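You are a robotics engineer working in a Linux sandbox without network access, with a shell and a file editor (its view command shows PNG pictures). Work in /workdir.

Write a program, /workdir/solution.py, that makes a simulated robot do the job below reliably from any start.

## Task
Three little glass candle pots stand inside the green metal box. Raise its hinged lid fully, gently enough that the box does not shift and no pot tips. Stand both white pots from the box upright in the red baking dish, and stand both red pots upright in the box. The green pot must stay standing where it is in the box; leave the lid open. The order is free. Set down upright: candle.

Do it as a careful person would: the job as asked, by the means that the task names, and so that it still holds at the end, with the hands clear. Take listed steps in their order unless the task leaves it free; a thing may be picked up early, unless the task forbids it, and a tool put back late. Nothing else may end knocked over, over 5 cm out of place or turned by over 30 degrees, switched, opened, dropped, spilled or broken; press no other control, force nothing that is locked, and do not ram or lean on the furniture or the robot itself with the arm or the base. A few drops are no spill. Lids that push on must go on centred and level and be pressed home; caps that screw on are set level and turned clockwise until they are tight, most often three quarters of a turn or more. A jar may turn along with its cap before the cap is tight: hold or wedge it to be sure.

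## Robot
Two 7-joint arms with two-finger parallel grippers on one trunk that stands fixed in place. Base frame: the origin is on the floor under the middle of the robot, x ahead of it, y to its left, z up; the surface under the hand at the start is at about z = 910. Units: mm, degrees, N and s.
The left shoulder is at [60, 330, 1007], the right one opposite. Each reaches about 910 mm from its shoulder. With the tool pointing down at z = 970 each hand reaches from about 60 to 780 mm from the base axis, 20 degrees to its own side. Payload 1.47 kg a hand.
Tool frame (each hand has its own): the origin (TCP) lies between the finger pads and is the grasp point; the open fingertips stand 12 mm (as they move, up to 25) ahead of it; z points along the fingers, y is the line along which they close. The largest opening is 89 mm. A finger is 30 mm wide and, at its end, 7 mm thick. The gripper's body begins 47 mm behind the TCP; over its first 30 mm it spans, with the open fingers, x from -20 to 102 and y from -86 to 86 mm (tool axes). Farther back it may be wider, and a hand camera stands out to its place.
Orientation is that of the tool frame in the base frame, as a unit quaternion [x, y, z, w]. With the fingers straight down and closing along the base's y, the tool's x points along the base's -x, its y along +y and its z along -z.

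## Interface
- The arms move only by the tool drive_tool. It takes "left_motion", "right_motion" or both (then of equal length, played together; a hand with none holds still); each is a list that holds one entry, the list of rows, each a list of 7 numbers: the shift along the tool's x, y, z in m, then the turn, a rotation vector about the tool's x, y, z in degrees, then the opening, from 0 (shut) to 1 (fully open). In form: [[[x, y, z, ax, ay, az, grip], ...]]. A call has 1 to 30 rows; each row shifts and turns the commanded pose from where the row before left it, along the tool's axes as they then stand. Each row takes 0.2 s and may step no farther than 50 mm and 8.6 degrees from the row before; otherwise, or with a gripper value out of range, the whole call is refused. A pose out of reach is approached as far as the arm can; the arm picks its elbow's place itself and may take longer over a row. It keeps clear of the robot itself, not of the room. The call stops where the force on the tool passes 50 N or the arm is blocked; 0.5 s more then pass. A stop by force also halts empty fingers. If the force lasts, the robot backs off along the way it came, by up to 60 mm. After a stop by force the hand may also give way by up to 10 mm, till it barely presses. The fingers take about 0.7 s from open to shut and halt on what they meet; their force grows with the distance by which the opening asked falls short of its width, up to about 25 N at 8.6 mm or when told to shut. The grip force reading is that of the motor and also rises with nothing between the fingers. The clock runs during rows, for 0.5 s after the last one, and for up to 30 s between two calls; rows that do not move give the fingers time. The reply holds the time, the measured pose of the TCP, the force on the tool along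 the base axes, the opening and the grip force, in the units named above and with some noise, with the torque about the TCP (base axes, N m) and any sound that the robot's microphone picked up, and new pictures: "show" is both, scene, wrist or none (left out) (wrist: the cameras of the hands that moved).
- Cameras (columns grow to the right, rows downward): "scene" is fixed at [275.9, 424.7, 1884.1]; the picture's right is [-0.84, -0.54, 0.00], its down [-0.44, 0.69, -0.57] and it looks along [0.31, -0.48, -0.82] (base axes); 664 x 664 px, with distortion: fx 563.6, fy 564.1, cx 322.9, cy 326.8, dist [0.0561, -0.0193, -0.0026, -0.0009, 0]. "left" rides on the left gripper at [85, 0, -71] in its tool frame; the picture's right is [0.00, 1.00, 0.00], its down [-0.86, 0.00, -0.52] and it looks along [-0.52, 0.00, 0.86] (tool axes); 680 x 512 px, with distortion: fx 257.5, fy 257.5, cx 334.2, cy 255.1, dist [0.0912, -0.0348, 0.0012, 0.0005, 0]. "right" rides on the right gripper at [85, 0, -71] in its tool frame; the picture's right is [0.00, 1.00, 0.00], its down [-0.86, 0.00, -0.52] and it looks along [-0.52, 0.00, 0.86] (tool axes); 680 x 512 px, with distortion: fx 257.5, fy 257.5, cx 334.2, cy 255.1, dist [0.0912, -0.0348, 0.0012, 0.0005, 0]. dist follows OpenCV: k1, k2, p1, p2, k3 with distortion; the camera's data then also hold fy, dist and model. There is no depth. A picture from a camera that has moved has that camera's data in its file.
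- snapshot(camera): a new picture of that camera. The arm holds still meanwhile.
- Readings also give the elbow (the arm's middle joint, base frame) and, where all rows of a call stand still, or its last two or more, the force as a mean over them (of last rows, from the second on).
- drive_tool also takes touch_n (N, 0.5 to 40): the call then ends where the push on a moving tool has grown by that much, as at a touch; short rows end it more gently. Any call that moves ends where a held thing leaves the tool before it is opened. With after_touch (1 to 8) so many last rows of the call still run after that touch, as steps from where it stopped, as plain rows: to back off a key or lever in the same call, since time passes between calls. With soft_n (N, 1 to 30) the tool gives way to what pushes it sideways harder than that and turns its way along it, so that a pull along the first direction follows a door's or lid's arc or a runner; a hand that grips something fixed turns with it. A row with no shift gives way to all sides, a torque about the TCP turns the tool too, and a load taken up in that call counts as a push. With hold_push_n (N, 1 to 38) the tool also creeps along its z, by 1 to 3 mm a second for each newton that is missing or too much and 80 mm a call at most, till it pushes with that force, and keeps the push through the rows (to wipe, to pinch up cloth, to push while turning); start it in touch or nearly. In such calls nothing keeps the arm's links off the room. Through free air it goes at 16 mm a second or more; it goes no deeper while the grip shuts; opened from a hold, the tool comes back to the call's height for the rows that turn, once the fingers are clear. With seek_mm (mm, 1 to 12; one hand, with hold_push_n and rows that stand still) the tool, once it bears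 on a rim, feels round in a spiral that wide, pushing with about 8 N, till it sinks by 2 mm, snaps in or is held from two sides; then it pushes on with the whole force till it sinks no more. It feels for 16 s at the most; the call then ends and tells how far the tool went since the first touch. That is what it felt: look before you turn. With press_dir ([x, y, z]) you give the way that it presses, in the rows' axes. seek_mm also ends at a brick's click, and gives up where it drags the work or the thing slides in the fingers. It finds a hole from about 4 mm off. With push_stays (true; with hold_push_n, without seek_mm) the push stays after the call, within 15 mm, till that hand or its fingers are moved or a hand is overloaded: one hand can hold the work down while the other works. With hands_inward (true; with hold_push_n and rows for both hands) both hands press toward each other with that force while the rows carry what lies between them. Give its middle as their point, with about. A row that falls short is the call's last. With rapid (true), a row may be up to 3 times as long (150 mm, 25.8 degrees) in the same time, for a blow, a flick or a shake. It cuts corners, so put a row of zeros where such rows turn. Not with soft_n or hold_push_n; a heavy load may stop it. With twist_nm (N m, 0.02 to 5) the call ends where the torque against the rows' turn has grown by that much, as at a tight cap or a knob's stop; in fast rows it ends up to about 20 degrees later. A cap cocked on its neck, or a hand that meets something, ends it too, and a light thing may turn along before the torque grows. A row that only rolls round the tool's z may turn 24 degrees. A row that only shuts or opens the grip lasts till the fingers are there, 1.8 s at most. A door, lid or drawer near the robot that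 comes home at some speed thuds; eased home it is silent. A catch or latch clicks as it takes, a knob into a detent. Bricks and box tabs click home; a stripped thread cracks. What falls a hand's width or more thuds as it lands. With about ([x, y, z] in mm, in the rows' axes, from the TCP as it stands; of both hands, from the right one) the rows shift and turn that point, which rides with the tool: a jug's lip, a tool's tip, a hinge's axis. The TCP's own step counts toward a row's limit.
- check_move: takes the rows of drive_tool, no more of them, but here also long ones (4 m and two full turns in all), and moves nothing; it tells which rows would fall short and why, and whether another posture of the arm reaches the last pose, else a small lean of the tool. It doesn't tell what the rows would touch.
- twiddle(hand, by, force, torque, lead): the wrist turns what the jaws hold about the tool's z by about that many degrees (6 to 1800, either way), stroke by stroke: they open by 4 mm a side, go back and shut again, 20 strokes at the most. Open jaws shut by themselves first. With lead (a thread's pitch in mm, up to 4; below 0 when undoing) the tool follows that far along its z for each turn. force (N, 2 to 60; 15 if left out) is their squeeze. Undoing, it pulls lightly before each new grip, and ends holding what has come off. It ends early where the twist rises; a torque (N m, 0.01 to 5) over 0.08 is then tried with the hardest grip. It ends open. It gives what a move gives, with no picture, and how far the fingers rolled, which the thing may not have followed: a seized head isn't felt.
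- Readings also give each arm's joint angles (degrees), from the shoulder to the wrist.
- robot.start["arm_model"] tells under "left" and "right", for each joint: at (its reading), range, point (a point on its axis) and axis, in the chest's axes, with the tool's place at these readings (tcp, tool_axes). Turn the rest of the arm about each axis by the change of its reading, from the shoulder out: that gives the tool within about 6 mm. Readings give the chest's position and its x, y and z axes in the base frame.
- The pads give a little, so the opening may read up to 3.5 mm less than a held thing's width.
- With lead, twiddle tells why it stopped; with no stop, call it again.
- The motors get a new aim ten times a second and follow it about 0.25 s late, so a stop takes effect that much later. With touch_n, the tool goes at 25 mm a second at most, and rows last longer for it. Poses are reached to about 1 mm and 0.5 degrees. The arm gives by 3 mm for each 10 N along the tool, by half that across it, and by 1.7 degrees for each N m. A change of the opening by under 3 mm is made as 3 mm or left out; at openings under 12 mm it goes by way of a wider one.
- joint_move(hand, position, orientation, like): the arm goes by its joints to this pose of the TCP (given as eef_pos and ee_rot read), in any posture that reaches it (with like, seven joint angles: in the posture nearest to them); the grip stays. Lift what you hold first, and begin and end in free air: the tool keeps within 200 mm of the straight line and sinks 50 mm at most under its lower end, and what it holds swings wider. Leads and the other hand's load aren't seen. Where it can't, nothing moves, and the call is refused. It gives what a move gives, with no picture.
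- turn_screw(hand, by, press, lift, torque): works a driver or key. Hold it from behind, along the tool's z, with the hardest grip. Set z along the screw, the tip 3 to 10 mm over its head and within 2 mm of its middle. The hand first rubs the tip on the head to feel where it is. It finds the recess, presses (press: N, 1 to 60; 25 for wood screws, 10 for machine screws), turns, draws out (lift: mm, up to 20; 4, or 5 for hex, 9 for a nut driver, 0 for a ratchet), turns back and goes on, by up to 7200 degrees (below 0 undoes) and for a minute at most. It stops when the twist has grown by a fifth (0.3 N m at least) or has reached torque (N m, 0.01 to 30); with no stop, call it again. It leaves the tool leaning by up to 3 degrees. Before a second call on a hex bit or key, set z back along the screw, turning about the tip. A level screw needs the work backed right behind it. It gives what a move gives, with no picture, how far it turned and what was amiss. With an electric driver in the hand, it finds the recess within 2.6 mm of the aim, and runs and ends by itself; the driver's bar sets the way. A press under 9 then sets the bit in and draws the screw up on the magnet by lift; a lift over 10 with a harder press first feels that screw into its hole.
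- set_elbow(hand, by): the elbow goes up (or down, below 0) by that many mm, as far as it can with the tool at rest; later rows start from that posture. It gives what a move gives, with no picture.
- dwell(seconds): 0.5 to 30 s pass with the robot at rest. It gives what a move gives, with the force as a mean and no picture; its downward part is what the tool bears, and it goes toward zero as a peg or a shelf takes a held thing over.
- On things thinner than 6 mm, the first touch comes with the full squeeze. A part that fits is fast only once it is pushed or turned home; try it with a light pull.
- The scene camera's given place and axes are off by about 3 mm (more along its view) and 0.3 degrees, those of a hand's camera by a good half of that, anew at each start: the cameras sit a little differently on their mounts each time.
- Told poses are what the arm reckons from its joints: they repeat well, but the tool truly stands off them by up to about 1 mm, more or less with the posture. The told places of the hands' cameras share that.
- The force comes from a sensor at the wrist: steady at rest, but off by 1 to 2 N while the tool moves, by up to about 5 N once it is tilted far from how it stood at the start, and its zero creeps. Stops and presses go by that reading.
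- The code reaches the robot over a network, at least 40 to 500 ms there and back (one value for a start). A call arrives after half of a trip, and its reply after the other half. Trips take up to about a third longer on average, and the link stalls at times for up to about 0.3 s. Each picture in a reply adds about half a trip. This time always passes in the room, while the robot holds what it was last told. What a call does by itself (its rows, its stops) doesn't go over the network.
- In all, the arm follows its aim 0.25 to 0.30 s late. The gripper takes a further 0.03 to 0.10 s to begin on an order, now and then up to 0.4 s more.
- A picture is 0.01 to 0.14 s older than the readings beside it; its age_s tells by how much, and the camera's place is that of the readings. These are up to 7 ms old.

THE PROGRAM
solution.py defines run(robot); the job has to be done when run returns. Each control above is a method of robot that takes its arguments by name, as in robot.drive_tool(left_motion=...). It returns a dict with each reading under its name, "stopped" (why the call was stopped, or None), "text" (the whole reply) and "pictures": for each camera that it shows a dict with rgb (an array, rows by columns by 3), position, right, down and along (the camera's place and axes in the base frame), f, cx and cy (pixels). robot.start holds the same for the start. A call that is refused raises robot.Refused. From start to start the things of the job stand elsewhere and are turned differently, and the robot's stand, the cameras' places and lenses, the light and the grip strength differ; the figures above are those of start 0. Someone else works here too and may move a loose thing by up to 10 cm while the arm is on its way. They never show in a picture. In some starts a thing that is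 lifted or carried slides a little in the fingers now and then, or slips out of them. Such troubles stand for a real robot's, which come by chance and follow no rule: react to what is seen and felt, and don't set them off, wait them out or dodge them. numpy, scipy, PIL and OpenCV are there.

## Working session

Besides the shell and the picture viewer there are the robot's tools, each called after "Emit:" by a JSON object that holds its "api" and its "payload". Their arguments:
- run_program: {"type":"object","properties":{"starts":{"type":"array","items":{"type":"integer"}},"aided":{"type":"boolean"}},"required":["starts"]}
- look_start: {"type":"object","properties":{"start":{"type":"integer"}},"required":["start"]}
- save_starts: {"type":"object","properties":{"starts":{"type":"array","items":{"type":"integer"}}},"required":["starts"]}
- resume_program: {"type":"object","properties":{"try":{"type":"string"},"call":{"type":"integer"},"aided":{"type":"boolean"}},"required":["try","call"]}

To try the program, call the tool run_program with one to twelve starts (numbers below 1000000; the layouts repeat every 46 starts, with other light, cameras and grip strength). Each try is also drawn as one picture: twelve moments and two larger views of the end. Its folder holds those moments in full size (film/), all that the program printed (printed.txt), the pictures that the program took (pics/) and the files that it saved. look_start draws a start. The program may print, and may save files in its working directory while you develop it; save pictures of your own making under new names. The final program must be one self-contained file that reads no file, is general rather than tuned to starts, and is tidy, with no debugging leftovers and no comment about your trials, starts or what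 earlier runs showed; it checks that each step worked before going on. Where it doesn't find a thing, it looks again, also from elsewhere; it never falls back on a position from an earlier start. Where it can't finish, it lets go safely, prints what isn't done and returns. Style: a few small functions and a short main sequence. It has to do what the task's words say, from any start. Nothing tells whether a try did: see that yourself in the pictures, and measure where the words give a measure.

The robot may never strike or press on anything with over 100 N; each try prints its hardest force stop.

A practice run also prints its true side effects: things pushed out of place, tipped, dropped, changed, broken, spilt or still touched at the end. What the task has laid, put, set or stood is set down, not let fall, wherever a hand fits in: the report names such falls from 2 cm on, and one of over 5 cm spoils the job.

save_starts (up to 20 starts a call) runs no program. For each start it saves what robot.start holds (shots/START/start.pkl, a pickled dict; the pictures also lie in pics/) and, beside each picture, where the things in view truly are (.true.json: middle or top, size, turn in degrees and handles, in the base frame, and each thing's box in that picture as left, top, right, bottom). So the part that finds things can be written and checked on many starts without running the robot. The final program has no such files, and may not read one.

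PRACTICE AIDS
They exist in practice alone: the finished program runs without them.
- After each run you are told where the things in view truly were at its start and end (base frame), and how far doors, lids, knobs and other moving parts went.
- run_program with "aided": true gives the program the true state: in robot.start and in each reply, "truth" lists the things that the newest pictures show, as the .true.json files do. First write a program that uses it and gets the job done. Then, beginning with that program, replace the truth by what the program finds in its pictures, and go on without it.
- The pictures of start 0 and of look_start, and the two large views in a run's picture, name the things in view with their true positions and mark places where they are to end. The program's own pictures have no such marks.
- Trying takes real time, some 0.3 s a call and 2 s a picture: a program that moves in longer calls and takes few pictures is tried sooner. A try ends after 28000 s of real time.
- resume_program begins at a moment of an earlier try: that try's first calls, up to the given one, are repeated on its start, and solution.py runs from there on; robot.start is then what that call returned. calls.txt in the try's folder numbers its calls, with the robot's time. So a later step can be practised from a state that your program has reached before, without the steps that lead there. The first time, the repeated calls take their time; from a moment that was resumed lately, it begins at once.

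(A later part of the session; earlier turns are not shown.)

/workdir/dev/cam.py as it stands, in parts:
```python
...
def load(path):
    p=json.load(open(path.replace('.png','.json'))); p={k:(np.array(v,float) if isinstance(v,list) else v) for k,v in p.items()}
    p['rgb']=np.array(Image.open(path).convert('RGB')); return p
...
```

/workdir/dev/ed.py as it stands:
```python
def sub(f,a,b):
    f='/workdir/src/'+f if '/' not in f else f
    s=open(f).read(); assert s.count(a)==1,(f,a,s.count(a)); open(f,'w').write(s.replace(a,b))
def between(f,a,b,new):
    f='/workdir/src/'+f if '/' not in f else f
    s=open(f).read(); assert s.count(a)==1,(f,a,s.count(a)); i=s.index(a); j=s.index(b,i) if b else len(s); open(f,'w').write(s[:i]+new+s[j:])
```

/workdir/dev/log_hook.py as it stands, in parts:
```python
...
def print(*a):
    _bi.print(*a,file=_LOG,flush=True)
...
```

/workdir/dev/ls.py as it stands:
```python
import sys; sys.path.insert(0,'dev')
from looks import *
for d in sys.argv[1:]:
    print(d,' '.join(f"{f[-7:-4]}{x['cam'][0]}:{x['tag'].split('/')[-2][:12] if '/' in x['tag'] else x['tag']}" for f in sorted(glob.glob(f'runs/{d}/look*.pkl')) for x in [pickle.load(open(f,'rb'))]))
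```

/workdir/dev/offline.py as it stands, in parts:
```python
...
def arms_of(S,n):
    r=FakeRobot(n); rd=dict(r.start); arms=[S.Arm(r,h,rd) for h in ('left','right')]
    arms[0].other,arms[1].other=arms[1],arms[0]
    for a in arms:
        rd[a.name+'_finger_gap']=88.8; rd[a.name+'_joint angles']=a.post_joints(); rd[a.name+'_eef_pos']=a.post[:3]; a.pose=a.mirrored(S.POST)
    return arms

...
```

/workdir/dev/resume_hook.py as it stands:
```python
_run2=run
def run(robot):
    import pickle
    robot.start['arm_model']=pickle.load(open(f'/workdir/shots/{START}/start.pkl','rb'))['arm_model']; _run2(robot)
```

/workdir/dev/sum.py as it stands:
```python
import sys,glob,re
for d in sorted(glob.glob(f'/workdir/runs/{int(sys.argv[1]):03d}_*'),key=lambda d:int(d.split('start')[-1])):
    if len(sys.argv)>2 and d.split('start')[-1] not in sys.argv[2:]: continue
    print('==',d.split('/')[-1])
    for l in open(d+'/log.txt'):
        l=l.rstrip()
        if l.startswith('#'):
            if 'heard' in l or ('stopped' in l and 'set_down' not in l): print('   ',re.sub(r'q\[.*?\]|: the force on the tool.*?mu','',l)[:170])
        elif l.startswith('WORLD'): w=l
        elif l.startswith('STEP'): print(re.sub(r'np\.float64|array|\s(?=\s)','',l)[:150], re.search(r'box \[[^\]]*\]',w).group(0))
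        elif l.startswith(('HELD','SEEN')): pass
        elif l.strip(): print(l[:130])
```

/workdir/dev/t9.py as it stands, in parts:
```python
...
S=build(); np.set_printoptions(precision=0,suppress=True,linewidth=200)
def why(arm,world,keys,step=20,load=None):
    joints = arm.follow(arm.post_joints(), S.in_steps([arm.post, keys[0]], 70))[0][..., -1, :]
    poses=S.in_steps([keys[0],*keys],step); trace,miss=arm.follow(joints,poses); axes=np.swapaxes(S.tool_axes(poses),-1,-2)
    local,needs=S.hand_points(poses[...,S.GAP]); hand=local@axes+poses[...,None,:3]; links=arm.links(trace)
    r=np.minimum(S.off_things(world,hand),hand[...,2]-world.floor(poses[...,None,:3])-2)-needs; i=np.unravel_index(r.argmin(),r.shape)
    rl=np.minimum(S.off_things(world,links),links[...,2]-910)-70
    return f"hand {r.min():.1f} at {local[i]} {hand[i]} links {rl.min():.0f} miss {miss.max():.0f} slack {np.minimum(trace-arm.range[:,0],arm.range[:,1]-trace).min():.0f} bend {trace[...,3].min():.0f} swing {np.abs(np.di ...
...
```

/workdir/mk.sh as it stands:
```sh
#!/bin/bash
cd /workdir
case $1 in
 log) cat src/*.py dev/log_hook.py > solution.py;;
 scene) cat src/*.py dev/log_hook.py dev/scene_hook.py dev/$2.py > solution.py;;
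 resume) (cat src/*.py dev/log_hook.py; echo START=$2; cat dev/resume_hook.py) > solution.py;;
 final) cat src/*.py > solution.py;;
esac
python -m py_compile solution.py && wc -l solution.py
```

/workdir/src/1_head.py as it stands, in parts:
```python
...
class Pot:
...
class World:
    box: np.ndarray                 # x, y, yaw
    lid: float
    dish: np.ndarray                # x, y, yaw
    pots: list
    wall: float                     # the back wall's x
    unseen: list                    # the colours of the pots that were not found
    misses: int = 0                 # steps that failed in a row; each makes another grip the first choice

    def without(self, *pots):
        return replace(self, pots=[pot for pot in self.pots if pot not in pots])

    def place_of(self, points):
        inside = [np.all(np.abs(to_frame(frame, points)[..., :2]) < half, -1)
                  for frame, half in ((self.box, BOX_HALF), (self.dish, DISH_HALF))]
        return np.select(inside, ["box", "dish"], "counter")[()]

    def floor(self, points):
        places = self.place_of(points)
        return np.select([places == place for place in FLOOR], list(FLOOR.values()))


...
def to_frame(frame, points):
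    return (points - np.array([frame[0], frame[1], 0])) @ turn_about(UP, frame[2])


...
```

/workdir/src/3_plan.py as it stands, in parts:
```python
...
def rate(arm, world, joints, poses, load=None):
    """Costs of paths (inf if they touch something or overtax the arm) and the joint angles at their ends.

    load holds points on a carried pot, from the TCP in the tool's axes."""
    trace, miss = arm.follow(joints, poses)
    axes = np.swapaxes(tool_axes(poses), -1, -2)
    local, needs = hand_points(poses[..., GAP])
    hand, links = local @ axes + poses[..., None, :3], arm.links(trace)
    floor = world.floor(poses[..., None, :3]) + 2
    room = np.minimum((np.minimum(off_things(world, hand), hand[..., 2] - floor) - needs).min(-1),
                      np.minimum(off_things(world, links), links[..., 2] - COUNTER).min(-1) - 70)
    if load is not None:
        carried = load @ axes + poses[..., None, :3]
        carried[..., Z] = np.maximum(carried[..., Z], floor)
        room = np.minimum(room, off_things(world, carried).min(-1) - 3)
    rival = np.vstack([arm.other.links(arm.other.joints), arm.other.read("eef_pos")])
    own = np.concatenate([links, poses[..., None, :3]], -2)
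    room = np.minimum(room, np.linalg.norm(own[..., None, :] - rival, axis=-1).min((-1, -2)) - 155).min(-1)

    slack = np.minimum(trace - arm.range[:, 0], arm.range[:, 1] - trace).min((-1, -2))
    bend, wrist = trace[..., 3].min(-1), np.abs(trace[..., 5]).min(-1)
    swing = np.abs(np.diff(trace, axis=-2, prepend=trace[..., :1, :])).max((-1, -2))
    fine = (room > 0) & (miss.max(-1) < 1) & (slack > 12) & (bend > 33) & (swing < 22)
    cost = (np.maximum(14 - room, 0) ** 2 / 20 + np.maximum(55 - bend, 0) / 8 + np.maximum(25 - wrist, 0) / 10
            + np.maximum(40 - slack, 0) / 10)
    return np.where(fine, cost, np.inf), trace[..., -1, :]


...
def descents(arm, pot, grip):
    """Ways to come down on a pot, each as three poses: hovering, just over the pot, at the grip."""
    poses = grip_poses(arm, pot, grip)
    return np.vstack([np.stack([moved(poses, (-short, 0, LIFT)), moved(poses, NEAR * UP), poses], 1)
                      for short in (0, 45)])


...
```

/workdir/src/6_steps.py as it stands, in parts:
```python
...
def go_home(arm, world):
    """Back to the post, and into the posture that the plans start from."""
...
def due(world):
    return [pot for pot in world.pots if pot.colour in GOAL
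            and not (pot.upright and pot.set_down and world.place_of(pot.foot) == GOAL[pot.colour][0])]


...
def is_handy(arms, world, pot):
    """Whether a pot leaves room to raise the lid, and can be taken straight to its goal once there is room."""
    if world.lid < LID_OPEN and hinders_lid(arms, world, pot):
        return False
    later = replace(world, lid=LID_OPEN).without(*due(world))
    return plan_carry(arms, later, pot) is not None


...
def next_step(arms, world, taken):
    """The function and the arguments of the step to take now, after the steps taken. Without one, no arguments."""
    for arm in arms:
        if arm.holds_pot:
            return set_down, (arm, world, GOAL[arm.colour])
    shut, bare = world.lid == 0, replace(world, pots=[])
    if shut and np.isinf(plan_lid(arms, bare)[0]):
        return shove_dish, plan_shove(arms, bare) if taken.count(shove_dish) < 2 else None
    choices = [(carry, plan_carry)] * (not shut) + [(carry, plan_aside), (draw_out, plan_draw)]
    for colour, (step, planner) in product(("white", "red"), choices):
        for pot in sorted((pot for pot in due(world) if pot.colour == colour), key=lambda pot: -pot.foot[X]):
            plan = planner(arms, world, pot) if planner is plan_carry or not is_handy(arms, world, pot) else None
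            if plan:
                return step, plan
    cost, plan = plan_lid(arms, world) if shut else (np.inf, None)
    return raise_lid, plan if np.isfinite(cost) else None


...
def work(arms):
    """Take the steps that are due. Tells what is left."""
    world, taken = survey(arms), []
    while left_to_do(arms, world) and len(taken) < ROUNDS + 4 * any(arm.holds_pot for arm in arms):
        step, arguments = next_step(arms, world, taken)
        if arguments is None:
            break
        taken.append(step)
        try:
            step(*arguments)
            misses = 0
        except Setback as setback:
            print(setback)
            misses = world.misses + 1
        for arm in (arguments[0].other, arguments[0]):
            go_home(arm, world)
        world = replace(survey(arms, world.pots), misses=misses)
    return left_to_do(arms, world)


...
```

Emit:
{"api": "resume_program", "payload": {"try": "032_start12", "call": 132, "aided": true}}

```text
start 12: the program ran to its end; ended at 672 s after 149 calls; force stops 0; side effects: votive tipped; votive was dropped, not set down; votive candle was let fall 7 cm into its place; picture: runs/035_start12/film.png
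truly, at the start (base frame, mm): cash box lid middle [598.0, -46.0, 986.0], turned to -0.0 degrees (shut 0.0, open 105.0); dish top [550.0, -316.0, 915.0], turned 0.0 degrees; votive candle middle [801.0, 125.0, 937.0], turned -127.0 degrees; votive candle middle [439.0, 384.0, 937.0], turned -104.0 degrees; cash box middle [600.0, -46.0, 936.0], turned -90.0 degrees
truly, at the end (base frame, mm): cash box lid middle [732.0, -46.0, 1044.0], turned to 105.0 degrees (shut 0.0, open 105.0); votive candle middle [639.0, -97.0, 936.0], turned 4.0 degrees; dish top [550.0, -316.0, 915.0], turned 0.0 degrees; votive candle middle [590.0, -317.0, 942.0], turned 9.0 degrees; votive candle middle [603.0, 26.0, 941.0], turned -151.0 degrees; cash box top [602.0, -46.0, 914.0], turned -90.0 degrees; votive candle middle [576.0, -125.0, 941.0], turned -122.0 degrees; votive candle middle [601.0, -38.0, 941.0], turned 5.0 degrees; baking dish middle [550.0, -316.0, 939.0], turned 0.0 degrees; kettle lid middle [707.0, 665.0, 1061.0], turned -160.0 degrees
truly, parts that move: cash box lid turns from 0 (shut) to 105 (open) degrees: -0 at the start, -0 to 105 on the way, 105 at the end; blind vane two turns from 0 (shut) to 70 (open) degrees: 0 at the start, 0 to 0 on the way, 0 at the end; blind vane three turns from 0 (shut) to 70 (open) degrees: 0 at the start, 0 to 0 on the way, 0 at the end; blind vane seven turns from 0 (shut) to 70 (open) degrees: 0 at the start, 0 to 0 on the way, 0 at the end; blind vane eight turns from 0 (shut) to 70 (open) degrees: 0 at the start, 0 to 0 on the way, 0 at the end
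{'Not done: a white pot does not stand in the dish': 1}
```

```bash
cd /workdir; python dev/sum.py 35 | cut -c1-150; grep SEEN runs/035*/log.txt | sed "s/array//;s/SEEN//;s/'//g;s/  */ /g" | tr '\n' ' '
```

```text
== 035_start12
STEP carry right white[542. 214. 910.] (22, 19.0, 0.0) [48. 22.] dish 14s box [602.  -46.7   0.4]
STEP carry left red[801. 125. 910.] (40, 5, 0.0) [-55. 40.] box 10s box [601.9 -46.6   0.3]
STEP carry right red[445. 204. 910.] (22, 5, 0.0) [54. 22.] box 11s box [602.1 -47.    0.4]
Not done: a white pot does not stand in the dish
END
 [(0.84, white, ([ 0.3, -2.2]), 1.0)]  [(0.85, white, ([ 1.2, -1. ]), 1.0)]  [(0.79, white, ([-1., 1.]), 1.0)]  [(0.94, red, ([-1.9, 0.1]), 1.0)]  [(0.96, red, ([ 1.8, -1.1]), 1.0)]  [(0.94, red, ([-0.5, 0. ]), 1.0)]  [(0.95, red, ([ 1.5, -1.2]), 1.0)]  [(0.96, red, ([-0.9, 0.5]), 1.0)]  [(0.89, red, ([ 0.5, -0.5]), 1.0)] 
```

```bash
cd /workdir; cat > dev/t10.py <<'E'
import sys; sys.path.insert(0,'dev')
from t9 import *
n=int(sys.argv[1]); box,dish,wall,pots=pickle.load(open(f'runs/032_start{n}/world.pkl','rb'))
w=S.World(box,105.,dish,[S.Pot(*p) for p in pots],wall,[]); arms=arms_of(S,n)
pot=[p for p in w.pots if not p.upright][0]; rest=w.without(pot)
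print(S.to_frame(box,pot.middle),S.to_frame(dish,pot.middle),(pot.axis*100))
out=[]
for g in S.LAYING_GRIPS:
    for a in arms:
        for d in S.descents(a,pot,g):
            s=why(a,rest,list(d)); out.append((-float(s.split()[1]),a.name[0],g.tilt-84,g.twist,g.ahead,d[2,3].round(),s))
for o in [o for o in sorted(out) if ' miss 0 ' in o[-1]][:8]: print(*o[1:])
E
OMP_NUM_THREADS=1 python dev/t10.py 12; grep -m1 WORLD runs/035_start12/log.txt | cut -c1-400
```

```text
[ 37. -51. 936.] [ 90. 216. 936.] [14. 99. 10.]
r 0 90 0 172.0 hand 0.5 at [-58.  28. -80.] [ 700.  -77. 1042.] links 14 miss 0 slack 8 bend 56 swing 4
r 0 90 0 172.0 hand 0.5 at [-58.  28. -80.] [ 700.  -77. 1042.] links 14 miss 0 slack 9 bend 67 swing 3
l 25 -90 0 -8.0 hand -0.2 at [-15. -46. -14.] [626. -49. 968.] links 48 miss 0 slack 65 bend 62 swing 3
l 25 -90 0 -8.0 hand -0.2 at [-15. -46. -14.] [626. -49. 968.] links 48 miss 0 slack 72 bend 69 swing 2
r 25 -90 0 -8.0 hand -0.2 at [-15. -46. -14.] [626. -49. 968.] links 48 miss 0 slack 77 bend 100 swing 3
r 25 -90 0 -8.0 hand -0.2 at [-15. -46. -14.] [626. -49. 968.] links 48 miss 0 slack 77 bend 94 swing 2
l 40 -90 10 -8.0 hand -0.5 at [-25. -50. -47.] [607. -42. 981.] links 32 miss 0 slack 81 bend 83 swing 2
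l 40 -90 10 -8.0 hand -0.5 at [-25. -50. -47.] [607. -42. 981.] links 32 miss 0 slack 82 bend 79 swing 2
WORLD box [602.  -46.7   0.4] lid 105.0 dish [ 551.1 -314.6    0.6] wall 920.0 [('red', [444.5, 203.5, 910.0], ''), ('green', [601.1, -38.4, 914.0], ''), ('white', [542.0, 213.9, 910.0], ''), ('red', [805.0, 125.2, 910.0], ''), ('white', [634.4, -124.1, 933.5], array([0.2, 1. , 0.1]))] []
```

```bash
cd /workdir; python - <<'E'
import sys; sys.path.insert(0,'dev')
from ed import *
sub('1_head.py',"""each makes another grip the first choice
""","""each makes another grip the first choice
    leeway: float = 0.0             # how much of the usual clearance may be given up
""")
sub('3_plan.py',"fine = (room > 0) &","fine = (room > -world.leeway) &")
sub('6_steps.py',"""    for colour, (step, planner) in product(("white", "red"), choices):
        for pot in sorted((pot for pot in due(world) if pot.colour == colour), key=lambda pot: -pot.foot[X]):
            plan = planner(arms, world, pot) if planner is plan_carry or not is_handy(arms, world, pot) else None
""","""    handy = cache(partial(is_handy, arms, world))
    for colour, leeway, (step, planner) in product(("white", "red"), (0, 1.9, 4), choices):
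        for pot in sorted((pot for pot in due(world) if pot.colour == colour), key=lambda pot: -pot.foot[X]):
            plan = (planner is plan_carry or not handy(pot)) and planner(arms, replace(world, leeway=leeway), pot)
""")
sub('6_steps.py',"""        for arm in (arguments[0].other, arguments[0]):
            go_home(arm, world)
""","""        arm, world = arguments[:2]
        go_home(arm.other, world)
        go_home(arm, world)
""")
E
./mk.sh resume 12
```

```text
1294 solution.py
```

Emit:
{"api": "resume_program", "payload": {"try": "032_start12", "call": 132, "aided": true}}

```text
start 12: the program ran to its end; ended at 920 s after 226 calls; force stops 0; side effects: votive tipped; picture: runs/036_start12/film.png
truly, at the start (base frame, mm): cash box lid middle [598.0, -46.0, 986.0], turned to -0.0 degrees (shut 0.0, open 105.0); dish top [550.0, -316.0, 915.0], turned 0.0 degrees; votive candle middle [801.0, 125.0, 937.0], turned -127.0 degrees; votive candle middle [439.0, 384.0, 937.0], turned -104.0 degrees; cash box middle [600.0, -46.0, 936.0], turned -90.0 degrees
truly, at the end (base frame, mm): cash box lid middle [732.0, -46.0, 1044.0], turned to 105.0 degrees (shut 0.0, open 105.0); votive candle middle [591.0, -115.0, 936.0], turned 12.0 degrees; dish top [550.0, -316.0, 915.0], turned 0.0 degrees; votive candle middle [594.0, -318.0, 942.0], turned 10.0 degrees; votive candle middle [801.0, 125.0, 937.0], turned -127.0 degrees; cash box top [602.0, -46.0, 914.0], turned -90.0 degrees; votive candle middle [445.0, 203.0, 937.0], turned -109.0 degrees; votive candle middle [601.0, -38.0, 941.0], turned 5.0 degrees; baking dish middle [550.0, -316.0, 939.0], turned 0.0 degrees; kettle lid middle [707.0, 665.0, 1061.0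], turned -160.0 degrees
truly, parts that move: cash box lid turns from 0 (shut) to 105 (open) degrees: -0 at the start, -0 to 105 on the way, 105 at the end; blind vane two turns from 0 (shut) to 70 (open) degrees: 0 at the start, 0 to 0 on the way, 0 at the end; blind vane three turns from 0 (shut) to 70 (open) degrees: 0 at the start, 0 to 0 on the way, 0 at the end; blind vane seven turns from 0 (shut) to 70 (open) degrees: 0 at the start, 0 to 0 on the way, 0 at the end; blind vane eight turns from 0 (shut) to 70 (open) degrees: 0 at the start, 0 to 0 on the way, 0 at the end
{'the white pot is not where it was': 4, 'LOOP': 1}
```

```bash
cd /workdir; cat > dev/seen.sh <<'E'
#!/bin/bash
grep -h SEEN /workdir/runs/0$1*/log.txt | sed "s/array//;s/SEEN//;s/'//g;s/  */ /g;s/[][()]//g;s/, /,/g;s/white/w/;s/red/r/" | tr '\n' ';'
E
chmod +x dev/seen.sh; python dev/sum.py 36 | cut -c1-150; dev/seen.sh 36
```

```text
== 036_start12
STEP carry right white[542. 214. 910.] (22, 19.0, 0.0) [48. 22.] dish 14s box [602.  -46.7   0.3]
STEP carry right white[ 636. -125. 934.] (109, 27, -90) [-7. 25.] ('box', -10, -70, 90) 14s box [602.  -46.7   0.3]
STEP carry left white[ 592. -145. 934.] (70, 13.25, 0.0) [ 91. -14.] ('counter', 10, 250) 15s box [602.  -46.9   0.4]
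the white pot is not where it was
STEP carry right white[ 593. -144. 934.] (62, 14.25, 0.0) [ 91. -22.] ('counter', 10, 250) 16s box [601.8 -46.7   0.4]
the white pot is not where it was
STEP carry left white[ 592. -144. 934.] (70, 13.25, 0.0) [ 91. -14.] ('counter', 10, 250) 12s box [601.9 -46.8   0.4]
the white pot is not where it was
STEP carry left white[ 593. -145. 934.] (70, 13.25, 0.0) [ 91. -14.] ('counter', 10, 250) 11s box [602.  -46.9   0.4]
the white pot is not where it was
LOOP
END
 0.83,w, 0.9,-2.2,1.0; 0.81,w, 0.2,-2.5,1.0; 0.78,w,-1.5,2.5,1.0; 0.97,w,0.4,0.9,1.0; 0.95,w, 0.1,-0.6,1.0; 0.93,w, 0. ,-0.5,1.0; 0.86,w,-1.9,1.3,1.0; 0.62,w,-1.5,-3. ,1.0; 0.54,w, 0.5,-3.5,1.0; 0.76,w,-0.4,-0.4,1.0; 0.52,w,1.6,1.1,1.0; 0.88,w,-1.9,1.4,1.0; 0.61,w, 0.,-1.,1.0; 0.52,w,0.,1.,1.0; 0.88,w,-2.9,2.4,1.0; 0.59,w, 0. ,-3.1,1.0;
```

```bash
cd /workdir; python dev/ls.py 036_start12 | tr ' ' '\n' | grep look_at_pot | tr '\n' ' '; sed -n 1,40p dev/p3.py
```

```text
009r:look_at_pot 010r:look_at_pot 011r:look_at_pot 022r:look_at_pot 023r:look_at_pot 024r:look_at_pot 035l:look_at_pot 036l:look_at_pot 037l:look_at_pot 046r:look_at_pot 047r:look_at_pot 056l:look_at_pot 057l:look_at_pot 058l:look_at_pot 067l:look_at_pot 068l:look_at_pot import sys; sys.path.insert(0,'dev')
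from offline import *; from looks import *
S=build(); ims=[]
for f in sys.argv[1:]:
    d=load_look(f); v=view_of(S,d); tcp=np.array(d['readings'][d['cam']+'_eef_pos']); T=truth_of(d['truth'])
    p=min(T['pots'],key=lambda p:np.linalg.norm(p[:2]-tcp[:2])); foot=p[:3]-[0,0,27]; foot[2]=910 if foot[2]<912 else 914
    pts,seen,level=S.pot_mantle(v,foot[None],S.UP[None]); arc=np.linspace(-1,1,40)
    c=v.project(foot+45*S.UP); r=np.linalg.norm(v.project(foot+45*S.UP+v.axes[0]*42)-c); k=200/r
    M=np.array([[k,0,200-k*c[0]],[0,k,200-k*c[1]]])
    for src in (np.clip(v.rgb/np.percentile(v.rgb,95),0,1)**.6*255, np.dstack([128+127*v.edges[...,0],128+127*v.edges[...,1],128*v.edges[...,2]])):
        im=cv2.warpAffine(src,M,(400,400),flags=cv2.INTER_CUBIC)
        for line in (pts(55.,arc*np.pi+0*seen),pts(0.,arc*seen),pts(np.linspace(0,55,12),seen),pts(np.linspace(0,55,12),-seen)):
            for q in v.project(line[0]): cv2.circle(im,tuple(int(x) for x in (q-c)*k+200),1,(0,255,255),-1)
        ims.append(im)
ims+=[ims[0]*0]*(-len(ims)%4)
save(np.vstack([np.hstack(ims[i:i+4]) for i in range(0,len(ims),4)]),'pics/m1.png')
```

```bash
cd /workdir && cat mk.sh && wc -l src/* && cat src/1_head.py src/2_arm.py
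```

```text
#!/bin/bash
cd /workdir
case $1 in
 log) cat src/*.py dev/log_hook.py > solution.py;;
 scene) cat src/*.py dev/log_hook.py dev/scene_hook.py dev/$2.py > solution.py;;
 resume) (cat src/*.py dev/log_hook.py; echo START=$2; cat dev/resume_hook.py) > solution.py;;
 final) cat src/*.py > solution.py;;
esac
python -m py_compile solution.py && wc -l solution.py
  183 src/1_head.py
  163 src/2_arm.py
  313 src/3_plan.py
  211 src/4_vision.py
   78 src/5_look.py
  285 src/6_steps.py
 1233 total
"""Open the green cash box, move its two white pots to the red dish and the two red pots into it.

Every round surveys the counter afresh and takes the next step that is still due, so a step
that failed or a thing that was moved is met by the round after it.

Units are mm, degrees and N. A pose is [x, y, z, heading, tilt, roll, gap]: the fingers lean by
tilt from straight down toward heading, and with roll 0 the hand's camera is on the upper side.
"""
from dataclasses import dataclass, field, replace
from functools import cache, partial
from itertools import product

import cv2
import numpy as np
from scipy.optimize import minimize
from scipy.spatial.transform import Rotation

X, Y, Z, HEADING, TILT, ROLL, GAP = range(7)
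SIDE = {"left": 1, "right": -1}
UP = np.array([0.0, 0.0, 1.0])
COUNTER, COUNTER_DEPTH = 910.0, 578.0
WIDE = 88.8                         # the hand's largest opening
ROUNDS = 20

# Where the left hand waits and looks, and where it looks from when something is missing: x, y, z, heading, tilt.
POST = (440, 380, 1220, -18, 47)
LOOKOUTS = ((370, 190, 1210, 0, 22), (490, 120, 1210, 0, 24), (600, 190, 1210, 0, 28))

POT_HEIGHT, POT_TOP, POT_FOOT, POT_WAX = 55.0, 25.0, 19.5, 22.5     # height and radii
LYING = np.array([0.995, 0.0, 0.1])                                 # the axis of a pot on its side
CREAM = 6.0                         # weight of the edges between wax and grey, which may be alike in brightness
CHANCE = (0.5, 0.7)                 # how well a standing or a lying pot's outline may match where there is none
GRIP_SHUT = 36.0
SAG = 40.0                          # how far a pot may slide down in the fingers and still be held
NEAR, LIFT = 46.0, 90.0             # heights over the grip: fingertips clear of the pot, pot clear of the rims

# The box's frame lies under its middle, x toward the hinge. A point of the lid is
# (distance from the hinge toward the lip, height over the lid's lower edge).
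BOX_HALF, BOX_FLOOR, BOX_RIM = (84.0, 124.0), 914.0, 963.0
HINGE_X, HINGE_Z, LID_PROPPED, LID_OPEN = 86.0, 964.0, 20.0, 105.0
LID_TOP, LIP = 28.0, (175.5, 2.0, 37.0)
BOX_WALL = (82.6, 122.4, 955.0)      # x and y of its outer walls at the height where it is held
DISH_HALF, DISH_FLOOR, DISH_RIM = (125.0, 85.0), 915.0, 968.0
SHOVE, DRAW = 18.0, 28.0            # how far the dish, or a pot, is drawn aside to make room for a finger
FLOOR = {"box": BOX_FLOOR, "dish": DISH_FLOOR, "counter": COUNTER}

# Targets: a place and its spots as (x, y, cost), those on the counter in the box's frame.
# A third entry is the heading with which a pot is to lie there.
GOAL = {"red": ("box", [(x, y, abs(x) / 25 + (abs(y) < 70)) for x in (0, -30, 30) for y in (-74, -20, 20, 74)]),
        "white": ("dish", [(x, y, (abs(abs(x) - 45) + abs(y)) / 15) for x in (-72, -45, 0, 45, 72) for y in (-22, 0, 22)])}
ASIDE = ([("box", [(x, y, 0)]) for x, y in ((0, -74), (-30, -70), (0, 74), (-30, 70))]
         + [("counter", [(x, y, 0)]) for x, y in ((10, 250), (-60, 250), (70, 215), (-20, 215), (-130, 250), (-130, 180),
                                                  (-160, 100), (-160, 30), (-160, -40), (-230, 180), (-230, 100))])
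LAID = {"red": [("counter", [(x, y, 0)], heading) for x, y in ((-30, 240), (-130, 240), (40, 230)) for heading in (0, -60, 180)],
        "white": [("box", [(-10, y, 0)], heading) for y in (-70, 70) for heading in (90, -90)]
        + [("dish", [(x, 0, 0)], heading) for x in (0, -40, 40) for heading in (0, 180)]}


class Setback(Exception):
    """A step did not go as planned; the next survey shows what is left of it."""


@dataclass(eq=False)
class Pot:
    colour: str
    foot: np.ndarray
    axis: np.ndarray = field(default_factory=UP.copy)
    set_down: bool = False          # stood where it is by a hand, rather than fallen there

    @property
    def upright(self):
        return self.axis[Z] > 0.9

    @property
    def middle(self):
        return self.foot + self.axis * POT_HEIGHT / 2

    @property
    def turn(self):
        return Rotation.align_vectors(self.axis, UP)[0].as_matrix()


@dataclass(frozen=True)
class Grip:
    tilt: float                     # of the fingers from the pot's axis
    depth: float = 19.0             # of the TCP under the pot's rim
    opening: float = 64.0
    ahead: float = 0.0              # of the TCP from the pot's axis, along the hand's heading
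    over: float = 0.0               # of the TCP over the axis of a lying pot
    twist: float = 0.0              # of the hand's heading from that of a lying pot


# The grips in their order of choice: for a standing pot, for one in a tight spot, to right a lying one, and to move
# a lying one as it lies, by its sides or its ends.
STANDING_GRIPS = [Grip(tilt) for tilt in (22, 30, 14, 38, 6, 46, 54)] + [Grip(tilt, 5, 60) for tilt in (22, 30, 14, 40)]
RIM_GRIPS = [Grip(tilt, depth, 57, (33 - tilt) / 2) for depth in (-9, -16, -20, -22.5) for tilt in (30, 22, 40)]
RIGHTING_GRIPS = [Grip(tilt, 22 - abs(tilt) / 8, 62, over=10) for tilt in (54, -38, 62, -30, 46, -46, 70, -54)]
LAYING_GRIPS = [Grip(84 + lean, 27, opening, ahead, over, twist) for ahead in (0, -10, 10) for lean in (10, 25, 0, 40, 54)
                for twist, opening, over in ((0, 58, 16), (180, 58, 16), (90, 64, 25), (-90, 64, 25))]


@dataclass
class World:
    box: np.ndarray                 # x, y, yaw
    lid: float
    dish: np.ndarray                # x, y, yaw
    pots: list
    wall: float                     # the back wall's x
    unseen: list                    # the colours of the pots that were not found
    misses: int = 0                 # steps that failed in a row; each makes another grip the first choice
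    leeway: float = 0.0             # how much of the usual clearance may be given up

    def without(self, *pots):
        return replace(self, pots=[pot for pot in self.pots if pot not in pots])

    def place_of(self, points):
        inside = [np.all(np.abs(to_frame(frame, points)[..., :2]) < half, -1)
                  for frame, half in ((self.box, BOX_HALF), (self.dish, DISH_HALF))]
        return np.select(inside, ["box", "dish"], "counter")[()]

    def floor(self, points):
        places = self.place_of(points)
        return np.select([places == place for place in FLOOR], list(FLOOR.values()))


# ---------------------------------------------------------------- geometry

def turn_about(axis, degrees):
    cross = np.cross(np.eye(3), axis)
    angle = np.radians(degrees)[..., None, None]
    return np.eye(3) + np.sin(angle) * cross + (1 - np.cos(angle)) * cross @ cross


def tool_axes(pose):
    return (turn_about(UP, pose[..., HEADING]) @ turn_about([0, 1, 0], 180 - pose[..., TILT])
            @ turn_about(UP, 180 + pose[..., ROLL]))


def to_frame(frame, points):
    return (points - np.array([frame[0], frame[1], 0])) @ turn_about(UP, frame[2])


def from_frame(frame, points):
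    return np.asarray(points, float) @ turn_about(UP, frame[2]).T + [frame[0], frame[1], 0]


def lid_point(angle, out, up, side=0.0):
    """A point of the lid in the box's frame, with the lid raised by angle."""
    cos, sin = np.cos(np.radians(angle)), np.sin(np.radians(angle))
    return np.stack(np.broadcast_arrays(HINGE_X - out * cos + up * sin, side,
                                        HINGE_Z + out * sin + up * cos), -1)


def circle(radius, count):
    angle = np.arange(count) * 2 * np.pi / count
    return radius * np.stack([np.cos(angle), np.sin(angle), 0 * angle], -1)


def moved(pose, shift=(0, 0, 0), gap=None):
    pose = np.array(pose, float)
    pose[..., :3] += shift
    if gap is not None:
        pose[..., GAP] = gap
    return pose


def in_steps(keys, step):
    """The poses from the first key on through the others, at most step mm (or step / 5 degrees) apart."""
    keys = np.stack(np.broadcast_arrays(*keys), -2)
    poses = []
    for i in range(keys.shape[-2] - 1):
        start, change = keys[..., i, :], keys[..., i + 1, :] - keys[..., i, :]
        length = max(np.linalg.norm(change[..., :3], axis=-1).max(), np.abs(change[..., GAP]).max(),
                     5 * np.abs(change[..., HEADING:GAP]).sum(-1).max())
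        count = max(1, int(np.ceil(length / step)))
        poses += [start + change * (k + 1) / count for k in range(count)]
    return np.stack(poses, -2)


def finger_reach(gap):
    """How far the fingertips stand ahead of the TCP: they swing on 55 mm links."""
    return np.sqrt(55.0 ** 2 - (gap / 2 - 8.9) ** 2) - 30.0


# ---------------------------------------------------------------- the arms

class Arm:
    """One arm: its kinematics, the pose that it was last sent to and its latest readings."""

    def __init__(self, robot, name, readings):
        self.robot, self.name, self.side, self.readings = robot, name, SIDE[name], readings
        model = robot.start["arm_model"][name]
        chest, axes = np.array(readings["chest position"]), np.array(readings["chest axes"])
        self.zero, self.range = np.array(model["at"]), np.array(model["range"])
        self.points, self.tcp = chest + model["point"] @ axes, chest + model["tcp"] @ axes
        self.axes, self.tool = model["axis"] @ axes, (model["tool_axes"] @ axes).T
        self.shoulder = self.points[1]
        self.pose, self.aim, self.other, self.free = self.mirrored(POST), None, None, None
        self.colour = self.grip = self.load = None      # of the pot that the fingers last closed on

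    def mirrored(self, station, gap=WIDE):
        return np.array([*np.multiply(station, (1, self.side, 1, self.side, 1)), 0, gap], float)

    def read(self, name):
        return np.array(self.readings[f"{self.name}_{name}"], float)

    @property
    def joints(self):
        return self.read("joint angles")

    @property
    def holds_pot(self):
        return self.pose[GAP] < 40 < self.read("finger_gap") < 58

    @property
    def post(self):
        return self.mirrored(POST, GRIP_SHUT if self.holds_pot else WIDE)

    def measured(self):
        return self.read("eef_pos"), Rotation.from_quat(self.read("ee_rot")).as_matrix()

    def bearing(self, point):
        return np.degrees(np.arctan2(point[Y] - self.shoulder[Y], point[X] - self.shoulder[X]))

    def forward(self, joints):
        """The TCP, the tool's axes and each joint's point and axis, for arrays of joint angles."""
        turn, shift, points, axes = np.eye(3), np.zeros(3), [], []
        for i in range(7):
            point = turn @ self.points[i] + shift
            turn = turn @ turn_about(self.axes[i], joints[..., i] - self.zero[i])
            shift = point - turn @ self.points[i]
            points.append(point + 0 * shift)
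            axes.append(turn @ self.axes[i])
        return turn @ self.tcp + shift, turn @ self.tool, np.stack(points, -2), np.stack(axes, -2)

    def follow(self, joints, poses):
        """The joint angles along paths, moving them as little as can be, and by how much each pose is missed."""
        joints = np.broadcast_to(joints, poses.shape[:-2] + (7,))
        wanted, trace = tool_axes(poses), []
        for i in range(poses.shape[-2]):
            for _ in range(3):
                tcp, tool, points, axes = self.forward(joints)
                error = np.concatenate([(poses[..., i, :3] - tcp) / 300,
                                        np.cross(tool, wanted[..., i, :, :], axis=-2).sum(-1) / 2], -1)
                rates = np.concatenate([np.cross(axes, tcp[..., None, :] - points) / 300, axes], -1)
                square = np.swapaxes(rates, -1, -2) @ rates + 3e-4 * np.eye(6)
                change = (rates @ np.linalg.solve(square, error[..., None]))[..., 0]
                joints = joints + np.degrees(np.clip(change, -0.3, 0.3))
            trace.append(joints)
        trace = np.stack(trace, -2)
        return trace, np.linalg.norm(self.forward(trace)[0] - poses[..., :3], axis=-1)

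    def links(self, joints):
        """Middles of balls of 55 mm radius that cover the arm from the elbow to the hand."""
        tcp, tool, points, axes = self.forward(joints)
        elbow, wrist, flange = points[..., 3, :], points[..., 5, :], points[..., 6, :]
        forearm = axes[..., 4, :] * self.side
        balls = [wrist + forearm * back for back in (0, 70, 140, 210, 280, 340)]
        balls += [flange - tool[..., 2] * back for back in (-10, 40, 90)]
        return np.stack(balls + [elbow], -2)

    def post_joints(self):
        upright = np.array([15.0, -30.0, 0.0, 110.0, 0.0, 60.0, 0.0])
        return self.follow(upright, np.tile(self.post, (12, 1)))[0][-1]

    def call(self, control, **arguments):
        try:
            self.readings.update(control(**arguments))
        except self.robot.Refused as refusal:
            self.aim = self.measured()
            raise Setback(f"a move was refused: {refusal}") from refusal

    def take_post(self):
        """Go by the joints, through free air, to where the hand waits and looks."""
        quaternion = Rotation.from_matrix(tool_axes(self.post)).as_quat()
        self.call(self.robot.joint_move, hand=self.name, position=self.post[:3].tolist(),
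                  orientation=quaternion.tolist(), like=self.post_joints().tolist())
        self.pose, self.aim = moved(self.post, gap=self.pose[GAP]), self.measured()
        if np.linalg.norm(self.aim[0] - self.post[:3]) > 10:
            raise Setback(f"the {self.name} hand did not get to its post")
        self.drive(self.post, rest=2)

    def rows(self, poses):
        """The rows of drive_tool that take the hand through the poses."""
        rows = []
        for pose in poses:
            (place, axes), self.aim = self.aim, (pose[:3], tool_axes(pose))
            turn = Rotation.from_matrix(axes.T @ self.aim[1]).as_rotvec(degrees=True)
            rows.append(np.r_[(pose[:3] - place) @ axes / 1000, turn, min(1, pose[GAP] / WIDE)].tolist())
        return {f"{self.name}_motion": [rows]}

    def nearest(self, poses):
        place, axes = self.measured()
        return np.argmin(np.linalg.norm(poses[:, :3] - place, axis=1)
                         + 200 * np.linalg.norm(tool_axes(poses) - axes, axis=(1, 2)))

    def settle(self, poses, stopped):
        """Note where a call along the poses has left the hand. Tells why it ended early, or None."""
        place, axes = self.measured()
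        give = 6 + 0.8 * np.linalg.norm(self.read("ft_force"))
        if not stopped and np.linalg.norm(place - self.aim[0]) < give:
            self.pose = poses[-1]
            return None
        passed = np.vstack([self.pose, poses])
        self.pose, self.aim = np.r_[place, passed[self.nearest(passed), 3:]], (place, axes)
        return stopped or "fell short"

    def drive(self, *keys, step=40.0, rest=0, **options):
        """Move through the key poses and stand still for rest rows. Tells why it stopped early, or None."""
        poses = in_steps([self.pose, *keys] + [keys[-1]] * rest, step)
        for part in np.array_split(poses, -(-len(poses) // 30)):
            self.call(self.robot.drive_tool, **self.rows(part), **options)
            stopped = self.settle(part, self.readings["stopped"])
            if stopped:
                return stopped
        return None

    def move(self, *keys, **options):
        stopped = self.drive(*keys, **options)
        if stopped:
            raise Setback(f"the {self.name} hand's move ended early: {stopped}")

    def home_in(self, *keys, **options):
        """Move through free air, then make good what the readings show to be missing."""
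        self.move(*keys, rest=2, **options)
        self.aim = self.measured()
        self.move(self.pose, rest=2)

    def reach_in(self, keys):
        """Go in along a way that should be free, and note the force reading of the unloaded hand."""
        self.move(*keys[1:], step=5, touch_n=4, rest=2)
        self.free = self.read("ft_force")

    def back_out(self, keys, step=10.0):
        """Go back along a way in, from wherever on it the hand stands."""
        poses = in_steps([keys[0], *keys], step)
        return self.drive(*poses[max(self.nearest(poses) - 1, 0)::-1], rest=2)


def move_both(arms, ends, rows=1):
    """Move both hands at once by a short way, then stand still to feel the forces."""
    paths = [np.vstack([np.linspace(arm.pose, end, rows + 1)[1:], end, end]) for arm, end in zip(arms, ends)]
    arms[0].call(arms[0].robot.drive_tool, **arms[0].rows(paths[0]), **arms[1].rows(paths[1]))
    stopped = arms[0].readings["stopped"]
    if any([arm.settle(path, stopped) for arm, path in zip(arms, paths)]):
        raise Setback(f"a move of both hands ended early: {stopped}")
```

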